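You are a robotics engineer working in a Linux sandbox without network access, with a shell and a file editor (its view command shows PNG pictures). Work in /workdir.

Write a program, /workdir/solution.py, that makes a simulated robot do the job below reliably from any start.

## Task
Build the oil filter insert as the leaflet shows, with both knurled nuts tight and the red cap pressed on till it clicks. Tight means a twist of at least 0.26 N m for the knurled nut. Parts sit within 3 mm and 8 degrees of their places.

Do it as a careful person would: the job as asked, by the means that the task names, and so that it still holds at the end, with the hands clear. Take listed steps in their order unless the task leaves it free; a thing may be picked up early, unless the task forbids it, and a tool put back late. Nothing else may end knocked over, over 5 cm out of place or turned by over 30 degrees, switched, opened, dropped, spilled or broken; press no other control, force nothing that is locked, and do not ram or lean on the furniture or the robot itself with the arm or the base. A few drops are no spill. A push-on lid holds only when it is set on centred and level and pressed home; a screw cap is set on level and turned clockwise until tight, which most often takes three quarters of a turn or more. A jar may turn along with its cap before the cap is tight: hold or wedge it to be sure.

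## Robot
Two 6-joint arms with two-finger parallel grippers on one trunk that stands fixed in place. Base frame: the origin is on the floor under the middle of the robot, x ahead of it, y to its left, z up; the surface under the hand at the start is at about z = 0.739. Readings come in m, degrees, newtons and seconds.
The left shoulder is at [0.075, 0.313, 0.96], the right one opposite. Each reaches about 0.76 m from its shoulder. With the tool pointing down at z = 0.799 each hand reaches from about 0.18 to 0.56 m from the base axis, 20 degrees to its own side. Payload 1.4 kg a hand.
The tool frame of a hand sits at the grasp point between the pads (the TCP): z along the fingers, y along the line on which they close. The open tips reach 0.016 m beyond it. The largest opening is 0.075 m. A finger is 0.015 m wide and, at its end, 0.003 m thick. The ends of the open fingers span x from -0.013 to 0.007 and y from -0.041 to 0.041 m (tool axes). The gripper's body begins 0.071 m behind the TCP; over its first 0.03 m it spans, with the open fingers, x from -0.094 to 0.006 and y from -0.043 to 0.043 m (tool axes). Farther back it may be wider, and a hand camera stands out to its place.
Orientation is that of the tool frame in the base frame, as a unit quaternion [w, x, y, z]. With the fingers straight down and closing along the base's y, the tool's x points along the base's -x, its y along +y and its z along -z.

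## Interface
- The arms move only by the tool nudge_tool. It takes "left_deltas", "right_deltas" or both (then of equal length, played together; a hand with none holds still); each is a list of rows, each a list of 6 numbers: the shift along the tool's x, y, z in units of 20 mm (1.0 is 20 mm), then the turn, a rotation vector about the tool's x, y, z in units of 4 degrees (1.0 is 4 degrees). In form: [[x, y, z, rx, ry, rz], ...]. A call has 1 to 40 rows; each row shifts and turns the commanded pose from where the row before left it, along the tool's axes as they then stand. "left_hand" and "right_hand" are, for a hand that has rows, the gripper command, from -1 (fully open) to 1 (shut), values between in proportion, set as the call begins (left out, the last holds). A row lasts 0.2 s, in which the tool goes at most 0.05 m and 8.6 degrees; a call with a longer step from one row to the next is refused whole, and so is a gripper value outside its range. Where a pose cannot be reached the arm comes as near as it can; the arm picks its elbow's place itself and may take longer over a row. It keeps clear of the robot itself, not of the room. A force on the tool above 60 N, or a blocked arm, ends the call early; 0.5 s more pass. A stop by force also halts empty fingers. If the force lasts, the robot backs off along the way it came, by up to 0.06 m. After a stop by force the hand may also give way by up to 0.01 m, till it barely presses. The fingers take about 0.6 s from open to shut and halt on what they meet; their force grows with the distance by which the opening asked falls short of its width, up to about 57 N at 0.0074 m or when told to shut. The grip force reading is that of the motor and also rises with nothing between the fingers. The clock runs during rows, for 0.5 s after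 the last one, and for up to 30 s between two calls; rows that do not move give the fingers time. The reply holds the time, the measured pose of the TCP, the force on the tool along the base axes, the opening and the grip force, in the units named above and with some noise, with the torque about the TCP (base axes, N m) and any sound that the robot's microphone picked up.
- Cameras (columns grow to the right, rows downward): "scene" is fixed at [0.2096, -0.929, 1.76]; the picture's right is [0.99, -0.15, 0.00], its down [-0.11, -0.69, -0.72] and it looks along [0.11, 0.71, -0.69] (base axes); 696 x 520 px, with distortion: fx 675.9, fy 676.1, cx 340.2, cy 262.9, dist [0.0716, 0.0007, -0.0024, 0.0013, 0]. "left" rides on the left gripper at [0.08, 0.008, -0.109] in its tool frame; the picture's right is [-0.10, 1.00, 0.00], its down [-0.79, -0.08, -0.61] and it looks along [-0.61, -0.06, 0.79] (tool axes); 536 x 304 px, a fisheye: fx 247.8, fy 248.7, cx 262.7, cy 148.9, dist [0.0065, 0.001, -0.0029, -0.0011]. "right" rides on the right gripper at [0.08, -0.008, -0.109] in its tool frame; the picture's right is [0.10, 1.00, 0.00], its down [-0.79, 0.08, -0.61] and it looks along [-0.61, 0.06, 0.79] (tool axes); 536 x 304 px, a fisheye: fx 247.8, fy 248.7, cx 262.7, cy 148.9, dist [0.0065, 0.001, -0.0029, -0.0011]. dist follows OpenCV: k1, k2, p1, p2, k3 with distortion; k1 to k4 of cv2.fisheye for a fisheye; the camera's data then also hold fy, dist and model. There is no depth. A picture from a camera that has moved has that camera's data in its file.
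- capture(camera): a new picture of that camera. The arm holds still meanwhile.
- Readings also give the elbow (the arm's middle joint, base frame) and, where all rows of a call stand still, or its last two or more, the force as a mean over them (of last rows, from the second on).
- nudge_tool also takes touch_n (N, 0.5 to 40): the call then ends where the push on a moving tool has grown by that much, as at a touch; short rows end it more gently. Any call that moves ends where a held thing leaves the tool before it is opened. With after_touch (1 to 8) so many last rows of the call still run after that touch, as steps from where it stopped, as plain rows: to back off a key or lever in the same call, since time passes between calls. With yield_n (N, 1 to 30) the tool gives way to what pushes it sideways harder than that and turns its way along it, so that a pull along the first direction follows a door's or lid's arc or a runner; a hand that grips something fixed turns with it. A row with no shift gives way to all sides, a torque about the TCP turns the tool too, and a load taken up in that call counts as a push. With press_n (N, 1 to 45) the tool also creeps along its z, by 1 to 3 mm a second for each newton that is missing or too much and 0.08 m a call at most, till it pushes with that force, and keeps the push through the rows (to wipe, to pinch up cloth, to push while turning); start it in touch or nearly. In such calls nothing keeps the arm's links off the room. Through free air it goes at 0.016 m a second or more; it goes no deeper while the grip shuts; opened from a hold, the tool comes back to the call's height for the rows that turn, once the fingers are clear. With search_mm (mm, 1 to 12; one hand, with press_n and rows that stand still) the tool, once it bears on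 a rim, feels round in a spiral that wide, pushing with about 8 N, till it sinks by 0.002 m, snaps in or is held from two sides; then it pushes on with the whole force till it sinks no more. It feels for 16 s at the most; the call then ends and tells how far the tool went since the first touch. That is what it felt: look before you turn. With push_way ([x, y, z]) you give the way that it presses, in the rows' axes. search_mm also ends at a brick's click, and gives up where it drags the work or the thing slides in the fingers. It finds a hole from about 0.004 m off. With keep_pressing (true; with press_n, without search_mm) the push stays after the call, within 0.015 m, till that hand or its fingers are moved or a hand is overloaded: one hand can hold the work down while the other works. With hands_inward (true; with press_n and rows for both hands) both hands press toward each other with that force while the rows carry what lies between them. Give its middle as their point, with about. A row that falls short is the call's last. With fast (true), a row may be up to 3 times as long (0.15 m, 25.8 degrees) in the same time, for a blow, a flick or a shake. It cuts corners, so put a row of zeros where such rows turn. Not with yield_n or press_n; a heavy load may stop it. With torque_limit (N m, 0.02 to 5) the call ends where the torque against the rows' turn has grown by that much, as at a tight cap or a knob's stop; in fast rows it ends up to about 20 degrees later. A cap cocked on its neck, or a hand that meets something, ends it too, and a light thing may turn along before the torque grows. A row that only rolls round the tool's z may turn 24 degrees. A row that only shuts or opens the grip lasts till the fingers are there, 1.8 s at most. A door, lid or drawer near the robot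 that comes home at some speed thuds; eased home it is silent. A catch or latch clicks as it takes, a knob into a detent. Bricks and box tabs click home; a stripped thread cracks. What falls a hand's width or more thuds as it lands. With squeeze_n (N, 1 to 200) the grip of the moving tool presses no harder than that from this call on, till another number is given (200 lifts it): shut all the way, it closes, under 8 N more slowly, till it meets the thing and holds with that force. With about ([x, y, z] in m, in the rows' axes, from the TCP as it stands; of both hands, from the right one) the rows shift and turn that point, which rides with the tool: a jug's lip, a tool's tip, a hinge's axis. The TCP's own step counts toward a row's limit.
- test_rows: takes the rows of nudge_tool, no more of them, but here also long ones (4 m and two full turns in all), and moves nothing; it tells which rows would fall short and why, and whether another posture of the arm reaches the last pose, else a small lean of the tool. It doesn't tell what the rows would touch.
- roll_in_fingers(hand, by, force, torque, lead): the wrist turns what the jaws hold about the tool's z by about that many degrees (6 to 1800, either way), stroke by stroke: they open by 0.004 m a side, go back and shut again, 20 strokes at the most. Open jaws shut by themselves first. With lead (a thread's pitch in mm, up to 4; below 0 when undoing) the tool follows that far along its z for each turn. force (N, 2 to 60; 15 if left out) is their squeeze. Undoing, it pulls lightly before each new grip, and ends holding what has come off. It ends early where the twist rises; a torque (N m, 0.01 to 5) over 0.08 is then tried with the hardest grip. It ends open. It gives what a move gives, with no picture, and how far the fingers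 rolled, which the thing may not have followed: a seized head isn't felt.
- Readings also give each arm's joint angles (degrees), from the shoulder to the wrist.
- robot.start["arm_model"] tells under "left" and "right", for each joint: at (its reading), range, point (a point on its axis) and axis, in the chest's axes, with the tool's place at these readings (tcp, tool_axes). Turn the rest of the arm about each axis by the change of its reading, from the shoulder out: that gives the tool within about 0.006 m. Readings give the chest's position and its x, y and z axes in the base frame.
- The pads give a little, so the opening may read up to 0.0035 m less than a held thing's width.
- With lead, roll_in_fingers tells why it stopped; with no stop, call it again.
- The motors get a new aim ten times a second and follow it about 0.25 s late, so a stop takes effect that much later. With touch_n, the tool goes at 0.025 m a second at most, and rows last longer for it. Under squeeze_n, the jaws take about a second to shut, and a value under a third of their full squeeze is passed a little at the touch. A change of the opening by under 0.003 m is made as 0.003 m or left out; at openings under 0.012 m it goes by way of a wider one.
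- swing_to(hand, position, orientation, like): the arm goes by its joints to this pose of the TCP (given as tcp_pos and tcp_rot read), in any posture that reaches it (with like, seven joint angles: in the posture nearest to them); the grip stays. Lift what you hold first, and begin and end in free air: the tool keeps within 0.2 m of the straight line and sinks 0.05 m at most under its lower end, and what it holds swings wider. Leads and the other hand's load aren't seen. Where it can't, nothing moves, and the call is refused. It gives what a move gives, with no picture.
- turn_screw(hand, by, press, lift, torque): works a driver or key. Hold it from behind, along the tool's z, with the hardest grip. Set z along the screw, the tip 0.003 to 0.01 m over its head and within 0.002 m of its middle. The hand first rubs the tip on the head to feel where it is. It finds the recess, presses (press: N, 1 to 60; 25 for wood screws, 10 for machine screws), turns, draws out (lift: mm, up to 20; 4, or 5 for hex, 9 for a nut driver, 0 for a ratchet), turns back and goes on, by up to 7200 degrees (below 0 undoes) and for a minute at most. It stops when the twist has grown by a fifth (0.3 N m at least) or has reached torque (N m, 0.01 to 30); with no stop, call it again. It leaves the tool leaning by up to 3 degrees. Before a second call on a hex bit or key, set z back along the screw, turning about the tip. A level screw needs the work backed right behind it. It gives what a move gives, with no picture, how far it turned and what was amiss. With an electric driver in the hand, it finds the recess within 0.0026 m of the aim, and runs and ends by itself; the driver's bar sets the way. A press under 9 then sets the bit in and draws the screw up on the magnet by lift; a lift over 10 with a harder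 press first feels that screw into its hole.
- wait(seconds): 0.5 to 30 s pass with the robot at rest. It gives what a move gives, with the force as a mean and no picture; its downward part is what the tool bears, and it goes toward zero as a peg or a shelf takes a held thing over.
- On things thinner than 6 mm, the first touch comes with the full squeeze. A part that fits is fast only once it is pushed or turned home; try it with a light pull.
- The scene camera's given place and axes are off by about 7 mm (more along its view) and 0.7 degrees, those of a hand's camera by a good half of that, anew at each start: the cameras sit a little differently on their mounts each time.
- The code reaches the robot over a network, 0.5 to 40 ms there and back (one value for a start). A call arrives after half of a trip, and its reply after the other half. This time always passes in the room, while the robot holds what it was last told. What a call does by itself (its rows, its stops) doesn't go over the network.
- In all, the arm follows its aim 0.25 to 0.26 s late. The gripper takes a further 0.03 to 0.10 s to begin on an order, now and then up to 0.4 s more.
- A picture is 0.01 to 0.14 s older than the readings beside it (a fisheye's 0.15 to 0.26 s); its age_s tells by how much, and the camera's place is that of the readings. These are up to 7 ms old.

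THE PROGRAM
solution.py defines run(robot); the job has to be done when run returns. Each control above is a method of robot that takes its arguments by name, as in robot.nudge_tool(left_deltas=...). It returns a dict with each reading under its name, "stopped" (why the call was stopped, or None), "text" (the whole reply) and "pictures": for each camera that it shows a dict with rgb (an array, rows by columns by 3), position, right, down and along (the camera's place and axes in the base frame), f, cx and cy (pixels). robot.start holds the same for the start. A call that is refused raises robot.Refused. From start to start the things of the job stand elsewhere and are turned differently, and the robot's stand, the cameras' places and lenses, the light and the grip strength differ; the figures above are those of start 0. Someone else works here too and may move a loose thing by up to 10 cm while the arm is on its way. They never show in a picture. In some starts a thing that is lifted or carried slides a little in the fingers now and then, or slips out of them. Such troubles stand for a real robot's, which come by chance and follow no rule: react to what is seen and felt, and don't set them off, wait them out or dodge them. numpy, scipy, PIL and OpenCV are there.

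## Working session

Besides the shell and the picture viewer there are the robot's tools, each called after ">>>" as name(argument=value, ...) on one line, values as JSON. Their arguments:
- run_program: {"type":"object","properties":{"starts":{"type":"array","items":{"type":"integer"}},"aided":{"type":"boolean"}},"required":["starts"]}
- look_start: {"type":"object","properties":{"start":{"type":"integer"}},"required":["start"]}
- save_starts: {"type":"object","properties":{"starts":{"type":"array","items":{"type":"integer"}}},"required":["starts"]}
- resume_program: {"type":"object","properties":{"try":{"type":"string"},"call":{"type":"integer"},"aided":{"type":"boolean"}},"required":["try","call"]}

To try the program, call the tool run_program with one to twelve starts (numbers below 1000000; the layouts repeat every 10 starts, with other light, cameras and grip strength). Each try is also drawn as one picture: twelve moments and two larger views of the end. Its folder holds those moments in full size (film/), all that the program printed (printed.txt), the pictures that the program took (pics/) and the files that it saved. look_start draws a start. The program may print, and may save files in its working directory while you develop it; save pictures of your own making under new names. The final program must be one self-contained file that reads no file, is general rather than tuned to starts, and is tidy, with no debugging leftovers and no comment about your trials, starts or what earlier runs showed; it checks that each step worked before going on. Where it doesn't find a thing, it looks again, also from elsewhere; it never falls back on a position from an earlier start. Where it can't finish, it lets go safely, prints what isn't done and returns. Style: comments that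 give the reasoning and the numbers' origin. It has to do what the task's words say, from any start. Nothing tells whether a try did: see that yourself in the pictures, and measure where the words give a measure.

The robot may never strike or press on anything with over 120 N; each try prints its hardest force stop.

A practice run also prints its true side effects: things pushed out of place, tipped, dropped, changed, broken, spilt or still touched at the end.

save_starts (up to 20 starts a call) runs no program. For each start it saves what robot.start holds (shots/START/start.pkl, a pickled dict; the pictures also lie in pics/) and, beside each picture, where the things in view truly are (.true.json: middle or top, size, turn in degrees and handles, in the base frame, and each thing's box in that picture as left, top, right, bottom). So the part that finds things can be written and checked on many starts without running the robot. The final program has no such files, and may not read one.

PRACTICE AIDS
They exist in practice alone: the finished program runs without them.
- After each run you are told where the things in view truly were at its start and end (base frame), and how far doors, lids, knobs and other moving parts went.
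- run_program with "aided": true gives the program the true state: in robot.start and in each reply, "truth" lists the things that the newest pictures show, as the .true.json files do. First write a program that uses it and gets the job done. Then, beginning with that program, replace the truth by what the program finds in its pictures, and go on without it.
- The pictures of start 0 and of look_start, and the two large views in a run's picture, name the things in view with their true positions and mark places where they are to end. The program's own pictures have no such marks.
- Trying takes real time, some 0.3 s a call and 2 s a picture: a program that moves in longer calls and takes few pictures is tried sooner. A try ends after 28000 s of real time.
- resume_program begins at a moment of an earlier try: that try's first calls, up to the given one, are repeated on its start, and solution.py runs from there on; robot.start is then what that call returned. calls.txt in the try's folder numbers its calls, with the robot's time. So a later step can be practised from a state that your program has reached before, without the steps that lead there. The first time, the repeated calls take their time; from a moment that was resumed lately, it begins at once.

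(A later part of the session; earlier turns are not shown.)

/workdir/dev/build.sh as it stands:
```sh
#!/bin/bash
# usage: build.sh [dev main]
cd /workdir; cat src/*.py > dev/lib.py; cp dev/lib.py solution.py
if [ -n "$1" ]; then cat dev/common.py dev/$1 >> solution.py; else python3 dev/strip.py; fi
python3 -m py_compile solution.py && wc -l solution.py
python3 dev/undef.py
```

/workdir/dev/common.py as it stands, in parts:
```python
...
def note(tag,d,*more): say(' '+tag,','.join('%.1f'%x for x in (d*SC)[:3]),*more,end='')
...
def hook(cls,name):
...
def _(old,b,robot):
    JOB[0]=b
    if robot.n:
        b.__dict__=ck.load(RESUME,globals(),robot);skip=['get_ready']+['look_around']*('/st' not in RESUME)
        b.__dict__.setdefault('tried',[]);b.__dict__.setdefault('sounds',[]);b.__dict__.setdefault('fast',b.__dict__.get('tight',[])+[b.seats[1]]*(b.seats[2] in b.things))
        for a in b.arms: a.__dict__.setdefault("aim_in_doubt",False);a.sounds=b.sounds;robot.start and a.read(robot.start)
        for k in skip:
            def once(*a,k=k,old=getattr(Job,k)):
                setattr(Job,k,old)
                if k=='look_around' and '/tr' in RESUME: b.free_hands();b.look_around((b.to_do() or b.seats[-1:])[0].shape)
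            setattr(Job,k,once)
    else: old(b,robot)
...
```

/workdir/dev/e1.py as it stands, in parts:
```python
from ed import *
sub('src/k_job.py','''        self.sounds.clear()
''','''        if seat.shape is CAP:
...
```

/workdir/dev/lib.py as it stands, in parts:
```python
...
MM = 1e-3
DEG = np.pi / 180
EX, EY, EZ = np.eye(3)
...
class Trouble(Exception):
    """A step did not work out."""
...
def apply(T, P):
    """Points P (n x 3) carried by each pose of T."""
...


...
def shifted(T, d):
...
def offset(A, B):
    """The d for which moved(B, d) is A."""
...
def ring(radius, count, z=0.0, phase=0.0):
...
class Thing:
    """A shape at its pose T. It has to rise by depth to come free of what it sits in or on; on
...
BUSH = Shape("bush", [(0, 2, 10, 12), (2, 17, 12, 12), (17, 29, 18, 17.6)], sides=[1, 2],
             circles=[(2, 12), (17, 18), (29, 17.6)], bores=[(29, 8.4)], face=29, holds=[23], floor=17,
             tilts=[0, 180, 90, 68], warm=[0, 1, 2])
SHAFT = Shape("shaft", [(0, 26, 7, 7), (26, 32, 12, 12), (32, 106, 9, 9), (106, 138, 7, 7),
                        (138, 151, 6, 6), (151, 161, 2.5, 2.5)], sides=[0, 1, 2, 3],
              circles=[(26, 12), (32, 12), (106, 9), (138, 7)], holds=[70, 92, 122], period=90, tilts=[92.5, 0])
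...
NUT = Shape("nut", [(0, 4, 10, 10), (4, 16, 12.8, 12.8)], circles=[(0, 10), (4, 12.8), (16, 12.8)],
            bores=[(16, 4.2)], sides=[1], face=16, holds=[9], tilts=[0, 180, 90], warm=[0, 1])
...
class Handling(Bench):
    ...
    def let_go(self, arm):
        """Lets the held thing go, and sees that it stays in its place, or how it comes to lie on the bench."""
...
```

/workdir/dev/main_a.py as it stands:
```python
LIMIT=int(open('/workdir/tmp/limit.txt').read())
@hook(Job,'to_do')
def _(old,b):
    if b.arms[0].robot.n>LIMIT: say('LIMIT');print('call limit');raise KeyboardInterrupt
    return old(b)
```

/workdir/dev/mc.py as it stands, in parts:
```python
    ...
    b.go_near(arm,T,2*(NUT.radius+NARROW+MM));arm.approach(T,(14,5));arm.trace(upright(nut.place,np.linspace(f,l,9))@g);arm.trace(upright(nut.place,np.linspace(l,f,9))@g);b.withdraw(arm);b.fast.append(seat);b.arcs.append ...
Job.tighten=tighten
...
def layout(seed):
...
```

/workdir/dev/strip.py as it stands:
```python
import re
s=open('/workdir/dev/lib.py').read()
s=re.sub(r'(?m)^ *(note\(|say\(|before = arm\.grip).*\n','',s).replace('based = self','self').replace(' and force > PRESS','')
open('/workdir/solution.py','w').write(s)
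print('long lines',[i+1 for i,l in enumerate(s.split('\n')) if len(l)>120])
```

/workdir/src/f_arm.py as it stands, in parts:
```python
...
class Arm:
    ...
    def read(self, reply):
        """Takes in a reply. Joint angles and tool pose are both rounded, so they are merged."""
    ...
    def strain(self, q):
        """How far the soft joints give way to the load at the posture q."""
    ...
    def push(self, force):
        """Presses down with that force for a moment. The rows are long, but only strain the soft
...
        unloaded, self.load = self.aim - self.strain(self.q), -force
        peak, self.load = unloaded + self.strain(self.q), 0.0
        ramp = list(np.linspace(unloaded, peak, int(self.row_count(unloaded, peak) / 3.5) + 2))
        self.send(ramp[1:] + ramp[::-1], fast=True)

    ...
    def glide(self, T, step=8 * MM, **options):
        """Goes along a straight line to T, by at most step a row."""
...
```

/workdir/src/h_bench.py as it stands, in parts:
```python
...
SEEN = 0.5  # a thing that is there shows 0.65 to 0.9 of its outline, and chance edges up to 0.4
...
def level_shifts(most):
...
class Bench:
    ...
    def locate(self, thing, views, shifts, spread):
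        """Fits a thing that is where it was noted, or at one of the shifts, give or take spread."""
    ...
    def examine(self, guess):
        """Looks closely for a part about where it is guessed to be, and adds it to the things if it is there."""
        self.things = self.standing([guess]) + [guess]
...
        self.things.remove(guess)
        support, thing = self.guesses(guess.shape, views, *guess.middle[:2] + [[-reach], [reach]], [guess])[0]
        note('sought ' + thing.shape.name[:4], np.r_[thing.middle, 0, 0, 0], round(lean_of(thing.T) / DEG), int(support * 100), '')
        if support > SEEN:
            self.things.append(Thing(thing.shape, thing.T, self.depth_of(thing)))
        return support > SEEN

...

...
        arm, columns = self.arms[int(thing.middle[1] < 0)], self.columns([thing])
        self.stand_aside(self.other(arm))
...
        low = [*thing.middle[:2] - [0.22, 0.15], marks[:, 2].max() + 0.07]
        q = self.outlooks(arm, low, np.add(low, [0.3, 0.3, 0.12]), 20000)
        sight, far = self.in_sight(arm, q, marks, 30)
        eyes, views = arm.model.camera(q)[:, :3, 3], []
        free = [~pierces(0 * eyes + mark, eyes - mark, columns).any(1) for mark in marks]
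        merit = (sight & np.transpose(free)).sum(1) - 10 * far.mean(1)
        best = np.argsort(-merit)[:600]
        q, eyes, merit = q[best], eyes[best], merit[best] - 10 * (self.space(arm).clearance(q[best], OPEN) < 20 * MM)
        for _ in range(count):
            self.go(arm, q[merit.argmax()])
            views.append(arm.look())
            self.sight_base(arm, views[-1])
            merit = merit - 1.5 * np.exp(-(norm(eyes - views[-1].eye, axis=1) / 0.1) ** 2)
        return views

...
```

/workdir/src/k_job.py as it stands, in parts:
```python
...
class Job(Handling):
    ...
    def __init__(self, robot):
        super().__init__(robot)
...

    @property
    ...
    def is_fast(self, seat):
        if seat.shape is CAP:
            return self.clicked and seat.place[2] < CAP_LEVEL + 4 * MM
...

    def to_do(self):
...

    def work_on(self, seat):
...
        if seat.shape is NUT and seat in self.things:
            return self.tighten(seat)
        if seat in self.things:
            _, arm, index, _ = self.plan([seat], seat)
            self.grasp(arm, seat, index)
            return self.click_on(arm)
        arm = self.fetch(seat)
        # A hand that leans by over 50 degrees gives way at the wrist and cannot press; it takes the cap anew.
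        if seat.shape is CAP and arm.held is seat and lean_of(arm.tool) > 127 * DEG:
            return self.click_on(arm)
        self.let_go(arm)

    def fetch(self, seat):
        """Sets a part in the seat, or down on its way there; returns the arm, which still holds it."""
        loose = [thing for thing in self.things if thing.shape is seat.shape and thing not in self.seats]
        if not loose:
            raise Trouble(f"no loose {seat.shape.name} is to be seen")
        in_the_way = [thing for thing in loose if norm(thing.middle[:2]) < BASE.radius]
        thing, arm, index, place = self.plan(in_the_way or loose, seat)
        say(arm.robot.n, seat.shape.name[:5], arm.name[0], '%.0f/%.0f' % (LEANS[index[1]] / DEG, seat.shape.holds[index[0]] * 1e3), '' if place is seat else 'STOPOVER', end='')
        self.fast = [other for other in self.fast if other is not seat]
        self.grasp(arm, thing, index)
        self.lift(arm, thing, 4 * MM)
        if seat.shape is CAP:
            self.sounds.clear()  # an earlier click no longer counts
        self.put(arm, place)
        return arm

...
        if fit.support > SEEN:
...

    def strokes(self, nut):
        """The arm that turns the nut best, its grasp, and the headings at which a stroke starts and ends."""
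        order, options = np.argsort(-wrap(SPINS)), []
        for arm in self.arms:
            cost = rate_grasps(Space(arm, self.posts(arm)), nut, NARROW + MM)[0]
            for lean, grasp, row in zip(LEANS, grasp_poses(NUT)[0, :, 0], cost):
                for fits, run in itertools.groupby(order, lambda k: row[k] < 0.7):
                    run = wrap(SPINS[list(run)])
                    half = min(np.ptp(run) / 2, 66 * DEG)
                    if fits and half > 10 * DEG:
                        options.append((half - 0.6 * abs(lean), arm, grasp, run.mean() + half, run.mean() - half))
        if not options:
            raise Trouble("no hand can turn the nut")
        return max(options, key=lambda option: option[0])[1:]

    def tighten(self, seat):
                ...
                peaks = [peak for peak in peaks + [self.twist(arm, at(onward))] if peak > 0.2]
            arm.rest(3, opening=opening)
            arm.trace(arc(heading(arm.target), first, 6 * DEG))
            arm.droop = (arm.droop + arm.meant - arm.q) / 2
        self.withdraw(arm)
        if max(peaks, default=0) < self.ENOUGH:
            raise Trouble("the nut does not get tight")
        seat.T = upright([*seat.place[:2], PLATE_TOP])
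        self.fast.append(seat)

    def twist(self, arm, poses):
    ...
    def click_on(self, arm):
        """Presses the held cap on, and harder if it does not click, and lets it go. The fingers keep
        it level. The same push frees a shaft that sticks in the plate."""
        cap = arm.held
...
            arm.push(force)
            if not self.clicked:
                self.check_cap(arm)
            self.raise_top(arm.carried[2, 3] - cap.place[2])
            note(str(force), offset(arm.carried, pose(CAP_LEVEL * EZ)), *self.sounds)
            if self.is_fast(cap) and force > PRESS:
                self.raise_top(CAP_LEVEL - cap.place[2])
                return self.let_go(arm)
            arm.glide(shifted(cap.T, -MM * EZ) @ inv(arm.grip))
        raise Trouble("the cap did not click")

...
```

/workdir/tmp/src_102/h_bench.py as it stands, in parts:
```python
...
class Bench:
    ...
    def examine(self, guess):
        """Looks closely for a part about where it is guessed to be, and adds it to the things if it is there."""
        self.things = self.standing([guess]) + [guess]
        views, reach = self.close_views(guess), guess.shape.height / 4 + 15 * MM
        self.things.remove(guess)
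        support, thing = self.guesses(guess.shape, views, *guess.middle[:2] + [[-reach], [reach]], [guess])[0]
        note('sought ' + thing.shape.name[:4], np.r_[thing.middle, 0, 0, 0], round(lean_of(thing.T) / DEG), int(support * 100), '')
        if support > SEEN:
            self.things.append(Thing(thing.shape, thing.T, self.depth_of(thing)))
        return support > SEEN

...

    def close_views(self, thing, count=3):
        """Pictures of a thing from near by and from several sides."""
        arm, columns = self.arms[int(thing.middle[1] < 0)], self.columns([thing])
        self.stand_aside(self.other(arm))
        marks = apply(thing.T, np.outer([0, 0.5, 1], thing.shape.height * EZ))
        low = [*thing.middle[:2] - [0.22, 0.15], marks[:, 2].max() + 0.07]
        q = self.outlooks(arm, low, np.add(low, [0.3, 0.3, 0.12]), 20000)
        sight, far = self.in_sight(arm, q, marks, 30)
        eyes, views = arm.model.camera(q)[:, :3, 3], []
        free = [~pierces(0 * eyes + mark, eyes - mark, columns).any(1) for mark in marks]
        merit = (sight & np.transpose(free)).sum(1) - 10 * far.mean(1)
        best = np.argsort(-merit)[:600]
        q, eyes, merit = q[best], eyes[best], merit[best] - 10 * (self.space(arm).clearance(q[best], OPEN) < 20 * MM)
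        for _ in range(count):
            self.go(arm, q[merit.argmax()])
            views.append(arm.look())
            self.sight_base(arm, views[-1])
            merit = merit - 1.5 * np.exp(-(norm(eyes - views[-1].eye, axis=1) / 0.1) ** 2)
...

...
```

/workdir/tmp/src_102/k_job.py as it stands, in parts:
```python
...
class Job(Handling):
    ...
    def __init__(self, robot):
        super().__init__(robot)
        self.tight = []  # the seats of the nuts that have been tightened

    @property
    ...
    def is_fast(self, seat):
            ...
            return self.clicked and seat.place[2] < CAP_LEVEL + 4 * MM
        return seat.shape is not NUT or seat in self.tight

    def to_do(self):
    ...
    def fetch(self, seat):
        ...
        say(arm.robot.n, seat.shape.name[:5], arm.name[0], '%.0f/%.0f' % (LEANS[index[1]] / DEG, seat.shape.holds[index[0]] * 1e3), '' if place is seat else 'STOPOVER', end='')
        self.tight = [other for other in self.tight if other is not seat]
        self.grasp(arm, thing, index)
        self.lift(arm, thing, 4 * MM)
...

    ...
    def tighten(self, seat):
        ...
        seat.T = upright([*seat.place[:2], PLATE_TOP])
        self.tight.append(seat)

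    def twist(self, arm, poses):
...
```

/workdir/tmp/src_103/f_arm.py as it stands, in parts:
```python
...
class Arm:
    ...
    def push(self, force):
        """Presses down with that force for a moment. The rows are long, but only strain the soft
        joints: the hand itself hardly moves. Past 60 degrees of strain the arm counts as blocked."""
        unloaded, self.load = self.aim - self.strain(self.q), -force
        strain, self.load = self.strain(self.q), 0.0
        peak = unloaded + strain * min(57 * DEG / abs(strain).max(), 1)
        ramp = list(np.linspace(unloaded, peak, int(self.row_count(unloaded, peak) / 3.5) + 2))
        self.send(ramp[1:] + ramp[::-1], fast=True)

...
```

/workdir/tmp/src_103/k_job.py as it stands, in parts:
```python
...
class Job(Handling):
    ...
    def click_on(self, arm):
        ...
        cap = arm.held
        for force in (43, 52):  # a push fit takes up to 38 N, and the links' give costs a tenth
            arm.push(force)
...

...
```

View /workdir/tmp/m.png

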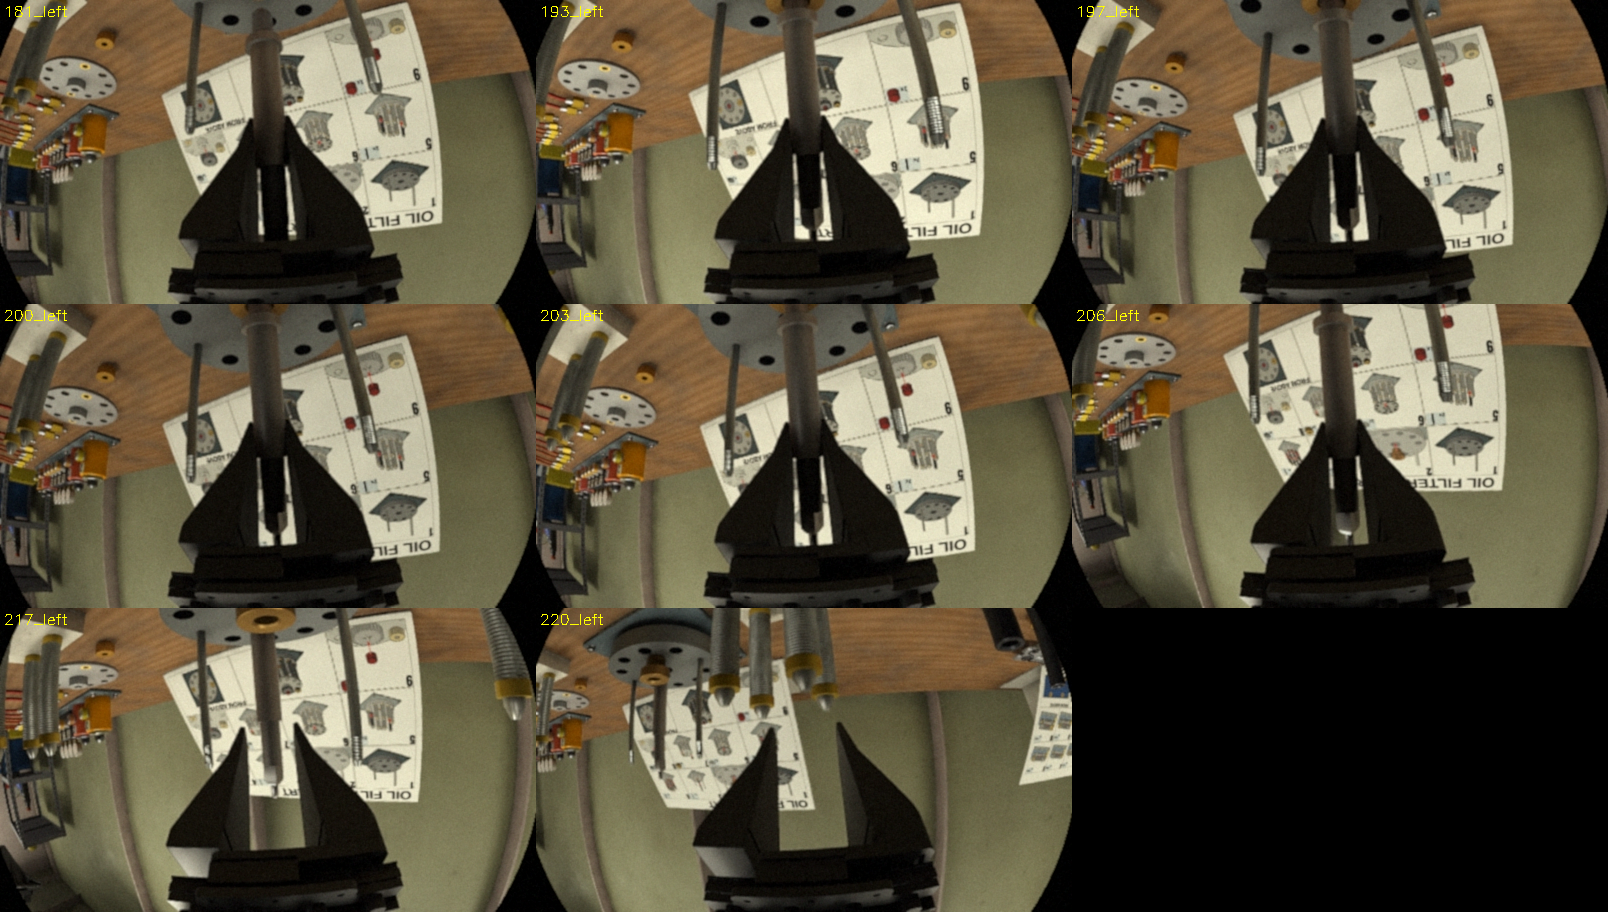

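```bash
cd /workdir && python3 - <<'E'
def sub(f,a,b):
    s=open(f).read();assert s.count(a)==1,(f,a,s.count(a));open(f,'w').write(s.replace(a,b))
f='src/h_bench.py'
sub(f,'''        views, reach = self.close_views(guess), guess.shape.height / 4 + 15 * MM
''','''        views = self.close_views(guess, np.outer([0, 0.5, 1], guess.shape.height * EZ))
        reach = guess.shape.height / 4 + 15 * MM
''')
sub(f,'''    def close_views(self, thing, count=3):
        """Pictures of a thing from near by and from several sides."""
''','''    def close_views(self, thing, spots, count=3):
        """Pictures of these spots on a thing, from near by and from several sides."""
''')
sub(f,'''        marks = apply(thing.T, np.outer([0, 0.5, 1], thing.shape.height * EZ))
''','''        marks = apply(thing.T, spots)
''')
f='src/f_arm.py'
sub(f,'''        joints: the hand itself hardly moves. Past 60 degrees of strain the arm counts as blocked."""
        unloaded, self.load = self.aim - self.strain(self.q), -force
        strain, self.load = self.strain(self.q), 0.0
        peak = unloaded + strain * min(57 * DEG / abs(strain).max(), 1)
''','''        joints: the hand itself hardly moves. Kept up, more than 30 N would count as a blocked arm."""
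        unloaded, self.load = self.aim - self.strain(self.q), -force
        peak, self.load = unloaded + self.strain(self.q), 0.0
''')
f='src/k_job.py'
sub(f,"for force in (43, 52):  # a push fit takes up to 38 N, and the links' give costs a tenth","for force in (38, 52):  # a push fit takes up to 38 N, but friction and the links' give cost some")
sub(f,'''        self.tight = []  # the seats of the nuts that have been tightened
''','''        self.fast = []  # the seats of the nuts once they are tight, and of the shaft once it is seen in the bush
''')
sub(f,'''        return seat.shape is not NUT or seat in self.tight
''','''        return seat.shape not in (SHAFT, NUT) or seat in self.fast
''')
sub(f,'''        self.tight = [other for other in self.tight if other is not seat]
''','''        self.fast = [other for other in self.fast if other is not seat]
''')
sub(f,'''        self.tight.append(seat)
''','''        self.fast.append(seat)
''')
sub(f,'''    def work_on(self, seat):
''','''    def work_on(self, seat):
        if seat.shape is SHAFT and seat in self.things:
            return self.check_bush(seat)
''')
sub(f,'''    def strokes(self, nut):
''','''    def check_bush(self, shaft):
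        """The shaft may have jolted the bush out, and stands only 3 mm lower in the bare hole. It then
        goes back to its holder, lifted high enough to pass over a bush that stands on the base."""
        bush = self.seats[0]
        views = self.close_views(bush, ring(BUSH.radius, 5, BUSH.height))
        fit = self.locate(bush, views, level_shifts(MM), MM)
        note('bush', offset(fit.T, bush.T), int(fit.support * 100), fit.count)
        if fit.support > SEEN:
            return self.fast.append(shaft)
        self.things.remove(shaft)
        self.things.append(Thing(SHAFT, shaft.T, shaft.depth + 20 * MM))
        self.let_go(self.fetch(next(slot for slot in self.slots if slot.shape is SHAFT)))
        raise Trouble("the bush has left its seat")

    def strokes(self, nut):
''')
sub('dev/common.py',"b.__dict__.setdefault('tight',[s for s in b.__dict__.get('fast',[]) if s.shape is NUT])","b.__dict__.setdefault('fast',b.__dict__.get('tight',[])+[b.seats[1]]*(b.seats[2] in b.things))")
s=open('dev/mc.py').read().replace('b.tight.','b.fast.').replace('b.tight=','b.fast=').replace("Job.tighten=tighten","Job.tighten=tighten\nJob.check_bush=lambda b,s:b.fast.append(s)");open('dev/mc.py','w').write(s)
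E
grep -n "close_views\|\.tight\b" src/*.py; grep -n "^SEEN\|^NEAR\|def level_shifts" -A3 src/*.py | head -30; cat dev/rec.py; sed -n 33,70p src/h_bench.py; cat dev/sv.py
```

```text
src/h_bench.py:261:        views = self.close_views(guess, np.outer([0, 0.5, 1], guess.shape.height * EZ))
src/h_bench.py:276:    def close_views(self, thing, spots, count=3):
src/k_job.py:86:        views = self.close_views(bush, ring(BUSH.radius, 5, BUSH.height))
src/h_bench.py:6:SEEN = 0.5  # a thing that is there shows 0.65 to 0.9 of its outline, and chance edges up to 0.4
src/h_bench.py-7-TINTED = 0.45  # about halfway from grey to the hue of a part that has one
src/h_bench.py:8:NEAR = [1.2 * MM, 1.2 * MM, 0.5 * MM]  # how far a thing may seem to be off when it is seen anew from near by
src/h_bench.py-9-
src/h_bench.py-10-
src/h_bench.py:11:def level_shifts(most):
src/h_bench.py-12-    side = np.arange(-most, most + 1e-6, 0.5 * MM)
src/h_bench.py-13-    return grid(side, side, [0.0])
src/h_bench.py-14-
import pickle,time,numpy as np
class Rec:
    """proxy that counts and logs the calls"""
    def __init__(s,robot,n=0): s._r=robot;s.start=robot.start;s.Refused=robot.Refused;s.n=n;s.log=[];s.replay={}
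    def __getattr__(s,k):
        if k.startswith('_'): raise AttributeError(k)
        f=getattr(s._r,k)
        def call(**a):
            r=s.replay.pop(s.n+1,None) or f(**a);s.n+=1
            s.log.append((s.n,k,a,{x:y for x,y in r.items() if x!='pictures'}));return r
        return call
class Bench:
    """Both arms, what they have found on the bench, and the ways of looking at it."""
    FIRST_GUESS = np.array([0.53, 0.03, 0.737])  # the middle of the bench's work area, in the robot's frame
    # Until the bench has been looked over, the hands stay short of its back and above all of it:
    # the tallest part in its rack is 0.167 high.
    UNSEEN = np.vstack([post((0, 0), 2.0, 0.2), post((0.6, 0), 0, 0.5, (0.5, 2))])

    def __init__(self, robot):
        self.rng, self.sounds = np.random.default_rng(0), []
        self.arms = [Arm(robot, name, self.FIRST_GUESS, self.sounds) for name in ("left", "right")]
        self.fixed = [Thing(BASE, np.eye(4)), Thing(BASE_FOOT, np.eye(4))]
        self.fixed += [Thing(ROD, upright([*place, DISC_TOP])) for place in ROD_PLACES]
        # A seat on the base or a slot in a rack is filled when it is among the things.
        self.seats = [Thing(shape, upright([*place, foot * MM]), depth * MM, mouth * MM)
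                      for shape, places, foot, depth, mouth in STEPS for place in places]
        self.things, self.slots, self.views = list(self.fixed), [], []
        self.fences = self.UNSEEN

    def other(self, arm):
        return self.arms[arm is self.arms[0]]

    def posts(self, arm, without=()):
        stand = arm.model.stand
        # The robot's own platform is 0.24 x 0.84 m and ends 0.067 m under the shoulders.
        platform = post(point(stand, [-0.02, -0.3 * arm.side, 0]), 20 * MM, stand[2, 3] - 0.05,
                        (0.12, 0.42), yaw_of(stand))
        shoulder = post(stand[:3, 3], SHOULDER + LINK_RADIUS, stand[2, 3] + LINK_RADIUS)
        # The shaft stands loose in its bush and leaps if it is brushed, so it is given a wider berth.
        berth = np.array([0, 0, 0, 0, 0, 3, 3]) * MM
        things = [t.shape.posts(t.T) + berth * (t.shape is SHAFT) for t in self.standing(without)]
        return np.vstack([platform, shoulder, self.fences, *things])

    def standing(self, without=()):
        return [t for t in self.things if t not in without and all(t is not arm.held for arm in self.arms)]

    def space(self, arm, without=()):
        return Space(arm, self.posts(arm, without), self.other(arm))

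import os;os.environ['OMP_NUM_THREADS']='1'
import lib,time,pickle
from lib import *
from mont import mont
np.set_printoptions(precision=2,suppress=True,linewidth=200)
SC=np.r_[[1e3]*3,[1/DEG]*3]
def load(s):
    d=pickle.load(open(f'/workdir/runs/009_start{s}/survey.pkl','rb'))
    V=[View(*v) for v in d['views']];M=[]
    for m in d['models']:
        a=ArmModel.__new__(ArmModel);a.__dict__=m;M.append(a)
    F=[np.array([.06,.3,.96]),np.array([.06,-.3,.96])];a,b=M[0].stand[:3,3],M[1].stand[:3,3]
    yaw=np.arctan2(*(a-b)[[1,0]])-np.pi/2;W=upright((a+b)/2,yaw)@pose(-(F[0]+F[1])/2)
    if os.path.exists('/workdir/tmp/W.pkl'): W=pickle.load(open('/workdir/tmp/W.pkl','rb'))[s];yaw=yaw_of(W)
    tr=[(t['name'],point(W,t['centre']),t.get('yaw',0)*DEG+yaw) for t in d['truth']]
    return V,M,W,tr,d
def draw(v,outline,s=3,box=None,col=(0,255,0),gam=1):
    uv=v.pixels(outline[:,:3]);c=uv.mean(0) if len(uv) else v.size/2
    w,h=box if box else (int(np.ptp(uv[:,0]))+24,int(np.ptp(uv[:,1]))+24)
    A=np.array([[s,0,(w/2-c[0])*s],[0,s,(h/2-c[1])*s]])
    im=cv2.warpAffine(((v.picture['rgb'][...,::-1]/255.)**gam*255).astype(np.uint8),A,(int(w*s),int(h*s)),flags=cv2.INTER_CUBIC)
    for u in uv@A[:,:2].T+A[:,2]: cv2.circle(im,tuple((u*8).round().astype(int).tolist()),6,col,-1,cv2.LINE_AA,3)
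    return im
def side(v,c,w,lo,hi,s=4,axis=EZ,gam=.7,marks=True):
    """picture laid on the upright plane through c facing the camera; s px per mm"""
    x=unit(np.cross(c-v.eye,axis));us=np.arange(-w,w,1/s)*MM;zs=np.arange(hi,lo,-1/s)*MM
    P=c+us[None,:,None]*x+zs[:,None,None]*axis
    im=cv2.remap(((v.picture['rgb'][...,::-1]/255.)**gam*255).astype(np.uint8),v.pixels(P).astype(np.float32),None,cv2.INTER_CUBIC)
    for z in range(int(np.ceil(lo/10))*10,int(hi),10):
        y=int((hi-z)*s);cv2.line(im,(0,y),(8,y),(0,255,255));cv2.putText(im,str(z),(9,y+4),0,.35,(0,255,255))
    e=v.eye-c-axis*(lo+hi)/2e3;cv2.putText(im,'d%d e%d'%(norm(e)*1e3,np.arcsin(e@axis/norm(e))/DEG),(40,12),0,.4,(255,255,0));return im
import ck
def bench(s,cls=None,path=None):
    cls=cls or Bench;b=cls.__new__(cls);b.__dict__=ck.load(path or f'/workdir/tmp/ck{s}.pkl',vars(lib));return b
def world_of(SH):
    P=[t['centre'] for x in SH[len(SH)//3:] for t in x['truth'] or [] if 'filter c' in t['name'] and not t.get('tilt')]
    B=[t['centre'] for x in SH[6:] for t in x['truth'] or [] if 'bronze bush' in t['name']];c=np.median(B,0)
    P=np.unique(P,axis=0);P=P[abs(norm((P-c)[:,:2],axis=1)-.06)<.003];P=P[abs(P[:,2]-c[2]-.05)<.002];a=np.arctan2(*(P-c)[:,[1,0]].T)
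    yaw=np.angle(np.exp(10j*(a-np.pi/2)).mean())/10;k=np.round((a-np.pi/2-yaw)/(36*DEG)).astype(int)%10
    o=(P[:,:2]-STATIONS[k]@turn(2,yaw)[:2,:2].T).mean(0);return inv(upright([*o,P[:,2].mean()-.0875],yaw))
```

```bash
cd /workdir && cat dev/main_a.py > dev/main_o.py && cat >> dev/main_o.py <<'E'
@hook(Job,'get_ready')
def _(old,b):
    a=b.arms[0];a.glide(shifted(a.tool,0.07*EZ),20*MM);old(b)
@hook(Job,'__init__')
def _(old,b,robot):
    p={c:robot.capture(camera=c) for c in('left','right')}
    robot.start=dict(p['right'],pictures={c:p[c]['pictures'][c] for c in p})
    old(b,robot);b.things+=b.seats[:2]
E
echo "x/ck0" > tmp/resume.txt; echo 330 > tmp/limit.txt; dev/build.sh main_o.py
```

```text
2318 solution.py
ATTR? fit any 1757
```

>>> resume_program(try="103_start115", call=186, aided=true)

```text
start 115: the program crashed; ended at 394 s after 2 calls; force stops 0; side effects: none; picture: runs/104_start115/film.png
truly, at the start (base frame, m): filter candle middle [0.449, 0.223, 0.809], turned -86.0 degrees; filter candle middle [0.504, 0.227, 0.809], turned -86.0 degrees; filter candle middle [0.453, 0.167, 0.809], turned -86.0 degrees; filter candle middle [0.509, 0.171, 0.809], turned -86.0 degrees; filter candle middle [0.376, -0.137, 0.809], turned -101.0 degrees; filter candle middle [0.431, -0.148, 0.809], turned -101.0 degrees; filter candle middle [0.365, -0.192, 0.809], turned -101.0 degrees; filter candle middle [0.42, -0.203, 0.809], turned -101.0 degrees; distance tube middle [0.472, 0.423, 0.819], turned -123.0 degrees; distance tube middle [0.408, 0.326, 0.819], turned -123.0 degrees; bronze bush middle [0.608, 0.251, 0.752], turned -173.0 degrees; drive shaft middle [0.44, 0.375, 0.823], turned -123.0 degrees; top plate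 middle [0.529, -0.34, 0.748], turned 98.0 degrees; gear wheel middle [0.367, 0.057, 0.744], turned 125.0 degrees; retaining cap middle [0.385, 0.173, 0.745], turned -123.0 degrees; knurled nut middle [0.578, 0.192, 0.745], turned 106.0 degrees
truly, at the end (base frame, m): filter candle middle [0.449, 0.223, 0.809], turned -86.0 degrees; filter candle middle [0.504, 0.227, 0.809], turned -86.0 degrees; filter candle middle [0.453, 0.167, 0.809], turned -86.0 degrees; filter candle middle [0.509, 0.171, 0.809], turned -86.0 degrees; filter candle middle [0.376, -0.137, 0.809], turned -101.0 degrees; filter candle middle [0.431, -0.148, 0.809], turned -101.0 degrees; filter candle middle [0.365, -0.192, 0.809], turned -101.0 degrees; filter candle middle [0.42, -0.203, 0.809], turned -101.0 degrees; distance tube middle [0.471, 0.423, 0.819], turned -123.0 degrees; distance tube middle [0.408, 0.326, 0.819], turned -123.0 degrees; bronze bush middle [0.506, 0.037, 0.792], turned -162.0 degrees; drive shaft middle [0.536, 0.018, 0.84], turned -84.0 degrees; top plate middle [0.529, -0.34, 0.748], turned 98.0 degrees; gear wheel middle [0.367, 0.057, 0.744], turned 125.0 degrees; retaining cap middle [0.385, 0.173, 0.745], turned -123.0 degrees; knurled nut middle [0.578, 0.192, 0.745], turned 106.0 degrees
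Traceback (most recent call last):
  File "solution.py", line 2303, in run
    try: real_run(robot)
         ~~~~~~~~^^^^^^^
  File "solution.py", line 2242, in run
    job = Job(robot)
  File "solution.py", line 2267, in <lambda>
    old=getattr(cls,name);setattr(cls,name,lambda *a,**k:f(old,*a,**k))
                                                         ~^^^^^^^^^^^^
  File "solution.py", line 2318, in _
    old(b,robot);b.things+=b.seats[:2]
    ~~~^^^^^^^^^
  File "solution.py", line 2267, in <lambda>
    old=getattr(cls,name);setattr(cls,name,lambda *a,**k:f(old,*a,**k))
                                                         ~^^^^^^^^^^^^
  File "solution.py", line 2285, in _
    b.__dict__=ck.load(RESUME,globals(),robot);skip=['get_ready']+['look_around']*('/st' not in RESUME)
               ~~~~~~~^^^^^^^^^^^^^^^^^^^^^^^^
  File "/workdir/dev/ck.py", line 23, in load
    return U(open(path,'rb')).load()
             ~~~~^^^^^^^^^^^
FileNotFoundError: [Errno 2] No such file or directory: '/workdir/runs/x/ck0.pkl'
```

```bash
cd /workdir && sed -i 's/^    old(b,robot);b.things+=b.seats\[:2\]/    robot.n=0;old(b,robot);b.things+=b.seats[:2]/' dev/main_o.py && tail -4 dev/main_o.py && dev/build.sh main_o.py
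```

```text
def _(old,b,robot):
    p={c:robot.capture(camera=c) for c in('left','right')}
    robot.start=dict(p['right'],pictures={c:p[c]['pictures'][c] for c in p})
    robot.n=0;old(b,robot);b.things+=b.seats[:2]
2318 solution.py
ATTR? fit any 1757
```

>>> resume_program(try="103_start115", call=186, aided=true)

```text
start 115: the program crashed; ended at 394 s after 2 calls; force stops 0; side effects: none; picture: runs/105_start115/film.png
truly, at the start (base frame, m): filter candle middle [0.449, 0.223, 0.809], turned -86.0 degrees; filter candle middle [0.504, 0.227, 0.809], turned -86.0 degrees; filter candle middle [0.453, 0.167, 0.809], turned -86.0 degrees; filter candle middle [0.509, 0.171, 0.809], turned -86.0 degrees; filter candle middle [0.376, -0.137, 0.809], turned -101.0 degrees; filter candle middle [0.431, -0.148, 0.809], turned -101.0 degrees; filter candle middle [0.365, -0.192, 0.809], turned -101.0 degrees; filter candle middle [0.42, -0.203, 0.809], turned -101.0 degrees; distance tube middle [0.472, 0.423, 0.819], turned -123.0 degrees; distance tube middle [0.408, 0.326, 0.819], turned -123.0 degrees; bronze bush middle [0.608, 0.251, 0.752], turned -173.0 degrees; drive shaft middle [0.44, 0.375, 0.823], turned -123.0 degrees; top plate middle [0.529, -0.34, 0.748], turned 98.0 degrees; gear wheel middle [0.367, 0.057, 0.744], turned 125.0 degrees; retaining cap middle [0.385, 0.173, 0.745], turned -123.0 degrees; knurled nut middle [0.578, 0.192, 0.745], turned 106.0 degrees
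truly, at the end (base frame, m): filter candle middle [0.449, 0.223, 0.809], turned -86.0 degrees; filter candle middle [0.504, 0.227, 0.809], turned -86.0 degrees; filter candle middle [0.453, 0.167, 0.809], turned -86.0 degrees; filter candle middle [0.509, 0.171, 0.809], turned -86.0 degrees; filter candle middle [0.376, -0.137, 0.809], turned -101.0 degrees; filter candle middle [0.431, -0.148, 0.809], turned -101.0 degrees; filter candle middle [0.365, -0.192, 0.809], turned -101.0 degrees; filter candle middle [0.42, -0.203, 0.809], turned -101.0 degrees; distance tube middle [0.471, 0.423, 0.819], turned -123.0 degrees; distance tube middle [0.408, 0.326, 0.819], turned -123.0 degrees; bronze bush middle [0.506, 0.037, 0.792], turned -162.0 degrees; drive shaft middle [0.536, 0.018, 0.84], turned -84.0 degrees; top plate middle [0.529, -0.34, 0.748], turned 98.0 degrees; gear wheel middle [0.367, 0.057, 0.744], turned 125.0 degrees; retaining cap middle [0.385, 0.173, 0.745], turned -123.0 degrees; knurled nut middle [0.578, 0.192, 0.745], turned 106.0 degrees
Traceback (most recent call last):
  File "solution.py", line 2303, in run
    try: real_run(robot)
         ~~~~~~~~^^^^^^^
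  File "solution.py", line 2242, in run
    job = Job(robot)
  File "solution.py", line 2267, in <lambda>
    old=getattr(cls,name);setattr(cls,name,lambda *a,**k:f(old,*a,**k))
                                                         ~^^^^^^^^^^^^
  File "solution.py", line 2318, in _
    robot.n=0;old(b,robot);b.things+=b.seats[:2]
              ~~~^^^^^^^^^
  File "solution.py", line 2267, in <lambda>
    old=getattr(cls,name);setattr(cls,name,lambda *a,**k:f(old,*a,**k))
                                                         ~^^^^^^^^^^^^
  File "solution.py", line 2293, in _
    else: old(b,robot)
          ~~~^^^^^^^^^
  File "solution.py", line 2065, in __init__
    super().__init__(robot)
    ~~~~~~~~~~~~~~~~^^^^^^^
  File "solution.py", line 1808, in __init__
    super().__init__(robot)
    ~~~~~~~~~~~~~~~~^^^^^^^
  File "solution.py", line 1330, in __init__
    self.arms = [Arm(robot, name, self.FIRST_GUESS, self.sounds) for name in ("left", "right")]
                 ~~~^^^^^^^^^^^^^^^^^^^^^^^^^^^^^^^^^^^^^^^^^^^^
  File "solution.py", line 852, in __init__
    self.foot = np.array(robot.start["chest position"]) + [0.06, 0.3 * self.side, 0]
                         ~~~~~~~~~~~^^^^^^^^^^^^^^^^^^
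KeyError: 'chest position'
```

```bash
cd /workdir && cat $(ls -d runs/10[5-9]_start115 | tail -1)/log.txt | cut -c1-420
```

```text
(no output)
```

```bash
cd /workdir && sed -i "s/robot.start=dict(p\['right'\],/robot.start=dict(robot.wait(seconds=0.5),/" dev/main_o.py && dev/build.sh main_o.py && grep -n "robot.start" src/*.py
```

```text
2318 solution.py
ATTR? fit any 1757
src/a_basics.py:126:# Link lengths and joint ranges are those of robot.start["arm_model"], with the right arm's
src/f_arm.py:16:        self.foot = np.array(robot.start["chest position"]) + [0.06, 0.3 * self.side, 0]
src/f_arm.py:20:        self.read(robot.start)
src/f_arm.py:23:        self.first_picture = robot.start["pictures"][name]
```

>>> resume_program(try="103_start115", call=186, aided=true)

```text
start 115: the program ran to its end; ended at 1141 s after 350 calls; force stops 0; side effects: none; picture: runs/106_start115/film.png
truly, at the start (base frame, m): filter candle middle [0.449, 0.223, 0.809], turned -86.0 degrees; filter candle middle [0.504, 0.227, 0.809], turned -86.0 degrees; filter candle middle [0.453, 0.167, 0.809], turned -86.0 degrees; filter candle middle [0.509, 0.171, 0.809], turned -86.0 degrees; filter candle middle [0.376, -0.137, 0.809], turned -101.0 degrees; filter candle middle [0.431, -0.148, 0.809], turned -101.0 degrees; filter candle middle [0.365, -0.192, 0.809], turned -101.0 degrees; filter candle middle [0.42, -0.203, 0.809], turned -101.0 degrees; distance tube middle [0.472, 0.423, 0.819], turned -123.0 degrees; distance tube middle [0.408, 0.326, 0.819], turned -123.0 degrees; bronze bush middle [0.608, 0.251, 0.752], turned -173.0 degrees; drive shaft middle [0.44, 0.375, 0.823], turned -123.0 degrees; top plate middle [0.529, -0.34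, 0.748], turned 98.0 degrees; gear wheel middle [0.367, 0.057, 0.744], turned 125.0 degrees; retaining cap middle [0.385, 0.173, 0.745], turned -123.0 degrees; knurled nut middle [0.578, 0.192, 0.745], turned 106.0 degrees
truly, at the end (base frame, m): filter candle middle [0.598, 0.032, 0.825], turned -104.0 degrees; filter candle middle [0.578, 0.063, 0.825], turned -99.0 degrees; filter candle middle [0.596, -0.005, 0.825], turned -94.0 degrees; filter candle middle [0.509, 0.171, 0.809], turned -86.0 degrees; filter candle middle [0.376, -0.137, 0.809], turned -101.0 degrees; filter candle middle [0.431, -0.148, 0.809], turned -101.0 degrees; filter candle middle [0.365, -0.192, 0.809], turned -101.0 degrees; filter candle middle [0.42, -0.203, 0.809], turned -101.0 degrees; distance tube middle [0.471, 0.423, 0.819], turned -123.0 degrees; distance tube middle [0.407, 0.326, 0.819], turned -123.0 degrees; bronze bush middle [0.54, 0.016, 0.775], turned 138.0 degrees; drive shaft middle [0.539, 0.017, 0.843], turned -173.0 degrees; top plate middle [0.529, -0.34, 0.748], turned 98.0 degrees; gear wheel middle [0.367, 0.057, 0.744], turned 125.0 degrees; retaining cap middle [0.385, 0.173, 0.745], turned -123.0 degrees; knurled nut middle [0.578, 0.192, 0.745], turned 106.0 degrees
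Looking again, since the bush has left its seat.
Found a stray bush.
call limit
```

```bash
cd /workdir && cat $(ls -d runs/10[5-9]_start115 | tail -1)/log.txt | cut -c1-420
```

```text
110 stock 34 seat shaf -3.9,0.9,-4.8 78 leaflet 0.0,0.0,0.0 24.5 26.999999999999996 430.0 found cand -71.5,176.7,-0.4 79 found cand -130.2,-195.9,-0.4 74 found shaf -121.7,351.7,0.2 93 slot cand -0.4,-0.7,0.5 81 slot cand -0.2,-0.6,0.4 81 slot cand -0.0,-0.4,0.5 84 slot cand 0.3,-0.4,0.2 80 slot cand -0.4,0.4,0.5 88 slot cand -0.5,0.8,0.6 88 slot cand -0.4,0.7,0.5 86 slot cand -0.6,0.9,0.4 86 slot tube -0.1,-0.5,1.2 
 bush 1.5,-0.3,-0.8 25 235120 shaft l 45/70  seen 4.3,0.6,0.0 58 at 0.5,-0.4,1.2 grip 8.3,0.4,0.5 76 B grip 1.1,0.0,-3.8 79 B grip -0.3,0.0,0.4 82 B hover -0.4,-0.5,28.7 end 0.1,1.9,0.5 seen 1.1,1.5,0.2 81 TROUBLE 147 the bush has left its seat
196 stock 16 seat shaf -1.4,0.1,1.3 25 seat bush 0.5,1.9,-6.5 36 found cand -130.2,-195.3,-0.4 82 found cand -71.2,176.5,-0.5 80 found shaf -121.8,352.0,0.2 90 slot cand -0.5,0.1,1.1 87 slot cand -0.4,0.1,1.0 89 slot cand -0.3,0.5,0.7 88 slot cand -0.4,0.3,0.7 86 slot cand -0.7,0.0,0.8 85 slot cand -0.3,0.1,0.9 83 slot cand -0.6,-0.0,0.8 80 slot cand -0.3,-0.0,0.8 82 slot shaf -0.2,1.0,-1.7 76 slot tube 0.5,0.9,-0.3 
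 sought bush -35.2,18.1,54.3 1 79 206 bush l 35/23  seen -1.0,-0.4,0.5 77 at 0.8,-0.7,-0.1 grip 0.3,-0.2,0.1 74 B grip -0.2,-0.0,0.3 72 B grip 0.5,0.3,-0.7 83 B hover 0.5,0.4,19.8 end -0.9,0.2,-0.3 askew 0.10 seen -0.1,-0.3,0.1 85
234 shaft l 40/92  seen -0.2,0.8,-0.1 79 at -1.7,-0.4,-1.9 grip -0.6,-0.1,-0.3 74  grip -0.1,-0.1,0.0 83 B hover 0.0,-0.1,30.5 end -0.8,-0.8,-0.7 seen 0.3,-1.2,-0.7 78
 bush 0.2,-0.6,-0.3 85 224
267 candl l 50/112  seen -0.2,0.2,1.4 79 at -0.3,-0.2,-1.0 grip 3.5,0.8,-4.1 82 B grip -2.8,-0.9,3.4 86  hover -0.6,-0.3,19.1 end -1.2,0.0,-1.3 askew 0.32 askew 0.18 seen -0.1,-0.3,-0.3 72
293 candl r 40/78  seen -0.8,-0.7,0.6 91 at -0.1,0.4,-0.4 grip 0.5,0.3,-0.1 82 B grip 0.1,-0.0,-0.2 83 B hover -0.2,-1.1,19.6 end -0.1,0.9,-0.7 askew 0.14 seen 0.4,1.1,-0.2 85
320 candl l 40/98  seen 0.6,0.1,0.2 81 at 0.2,0.3,0.3 grip 0.6,-0.2,-1.0 78 B grip -0.4,-0.1,0.4 76  hover 0.2,-0.5,19.9 end -0.1,0.1,-0.4 askew 0.32 askew 0.21 seen -0.1,-0.4,-0.5 80
LIMIT
```

```bash
cd /workdir && echo 1700 > tmp/limit.txt && dev/build.sh && cp solution.py tmp/final_107.py && rm -rf tmp/src_107 && cp -r src tmp/src_107 && diff tmp/final_103.py solution.py
```

```text
long lines []
2233 solution.py
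ATTR? fit any 1751
967c967
<         joints: the hand itself hardly moves. Past 60 degrees of strain the arm counts as blocked."""
---
>         joints: the hand itself hardly moves. Kept up, more than 30 N would count as a blocked arm."""
969,970c969
<         strain, self.load = self.strain(self.q), 0.0
<         peak = unloaded + strain * min(57 * DEG / abs(strain).max(), 1)
---
>         peak, self.load = unloaded + self.strain(self.q), 0.0
1549c1548,1549
<         views, reach = self.close_views(guess), guess.shape.height / 4 + 15 * MM
---
>         views = self.close_views(guess, np.outer([0, 0.5, 1], guess.shape.height * EZ))
>         reach = guess.shape.height / 4 + 15 * MM
1562,1563c1562,1563
<     def close_views(self, thing, count=3):
<         """Pictures of a thing from near by and from several sides."""
---
>     def close_views(self, thing, spots, count=3):
>         """Pictures of these spots on a thing, from near by and from several sides."""
1566c1566
<         marks = apply(thing.T, np.outer([0, 0.5, 1], thing.shape.height * EZ))
---
>         marks = apply(thing.T, spots)
2052c2052
<         self.tight = []  # the seats of the nuts that have been tightened
---
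>         self.fast = []  # the seats of the nuts once they are tight, and of the shaft once it is seen in the bush
2062c2062
<         return seat.shape is not NUT or seat in self.tight
---
>         return seat.shape not in (SHAFT, NUT) or seat in self.fast
2089a2090,2091
>         if seat.shape is SHAFT and seat in self.things:
>             return self.check_bush(seat)
2109c2111
<         self.tight = [other for other in self.tight if other is not seat]
---
>         self.fast = [other for other in self.fast if other is not seat]
2116a2119,2131
>     def check_bush(self, shaft):
>         """The shaft may have jolted the bush out, and stands only 3 mm lower in the bare hole. It then
>         goes back to its holder, lifted high enough to pass over a bush that stands on the base."""
>         bush = self.seats[0]
>         views = self.close_views(bush, ring(BUSH.radius, 5, BUSH.height))
>         fit = self.locate(bush, views, level_shifts(MM), MM)
>         if fit.support > SEEN:
>             return self.fast.append(shaft)
>         self.things.remove(shaft)
>         self.things.append(Thing(SHAFT, shaft.T, shaft.depth + 20 * MM))
>         self.let_go(self.fetch(next(slot for slot in self.slots if slot.shape is SHAFT)))
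>         raise Trouble("the bush has left its seat")
> 
2165c2180
<         self.tight.append(seat)
---
>         self.fast.append(seat)
2183c2198
<         for force in (43, 52):  # a push fit takes up to 38 N, and the links' give costs a tenth
---
>         for force in (38, 52):  # a push fit takes up to 38 N, but friction and the links' give cost some
```

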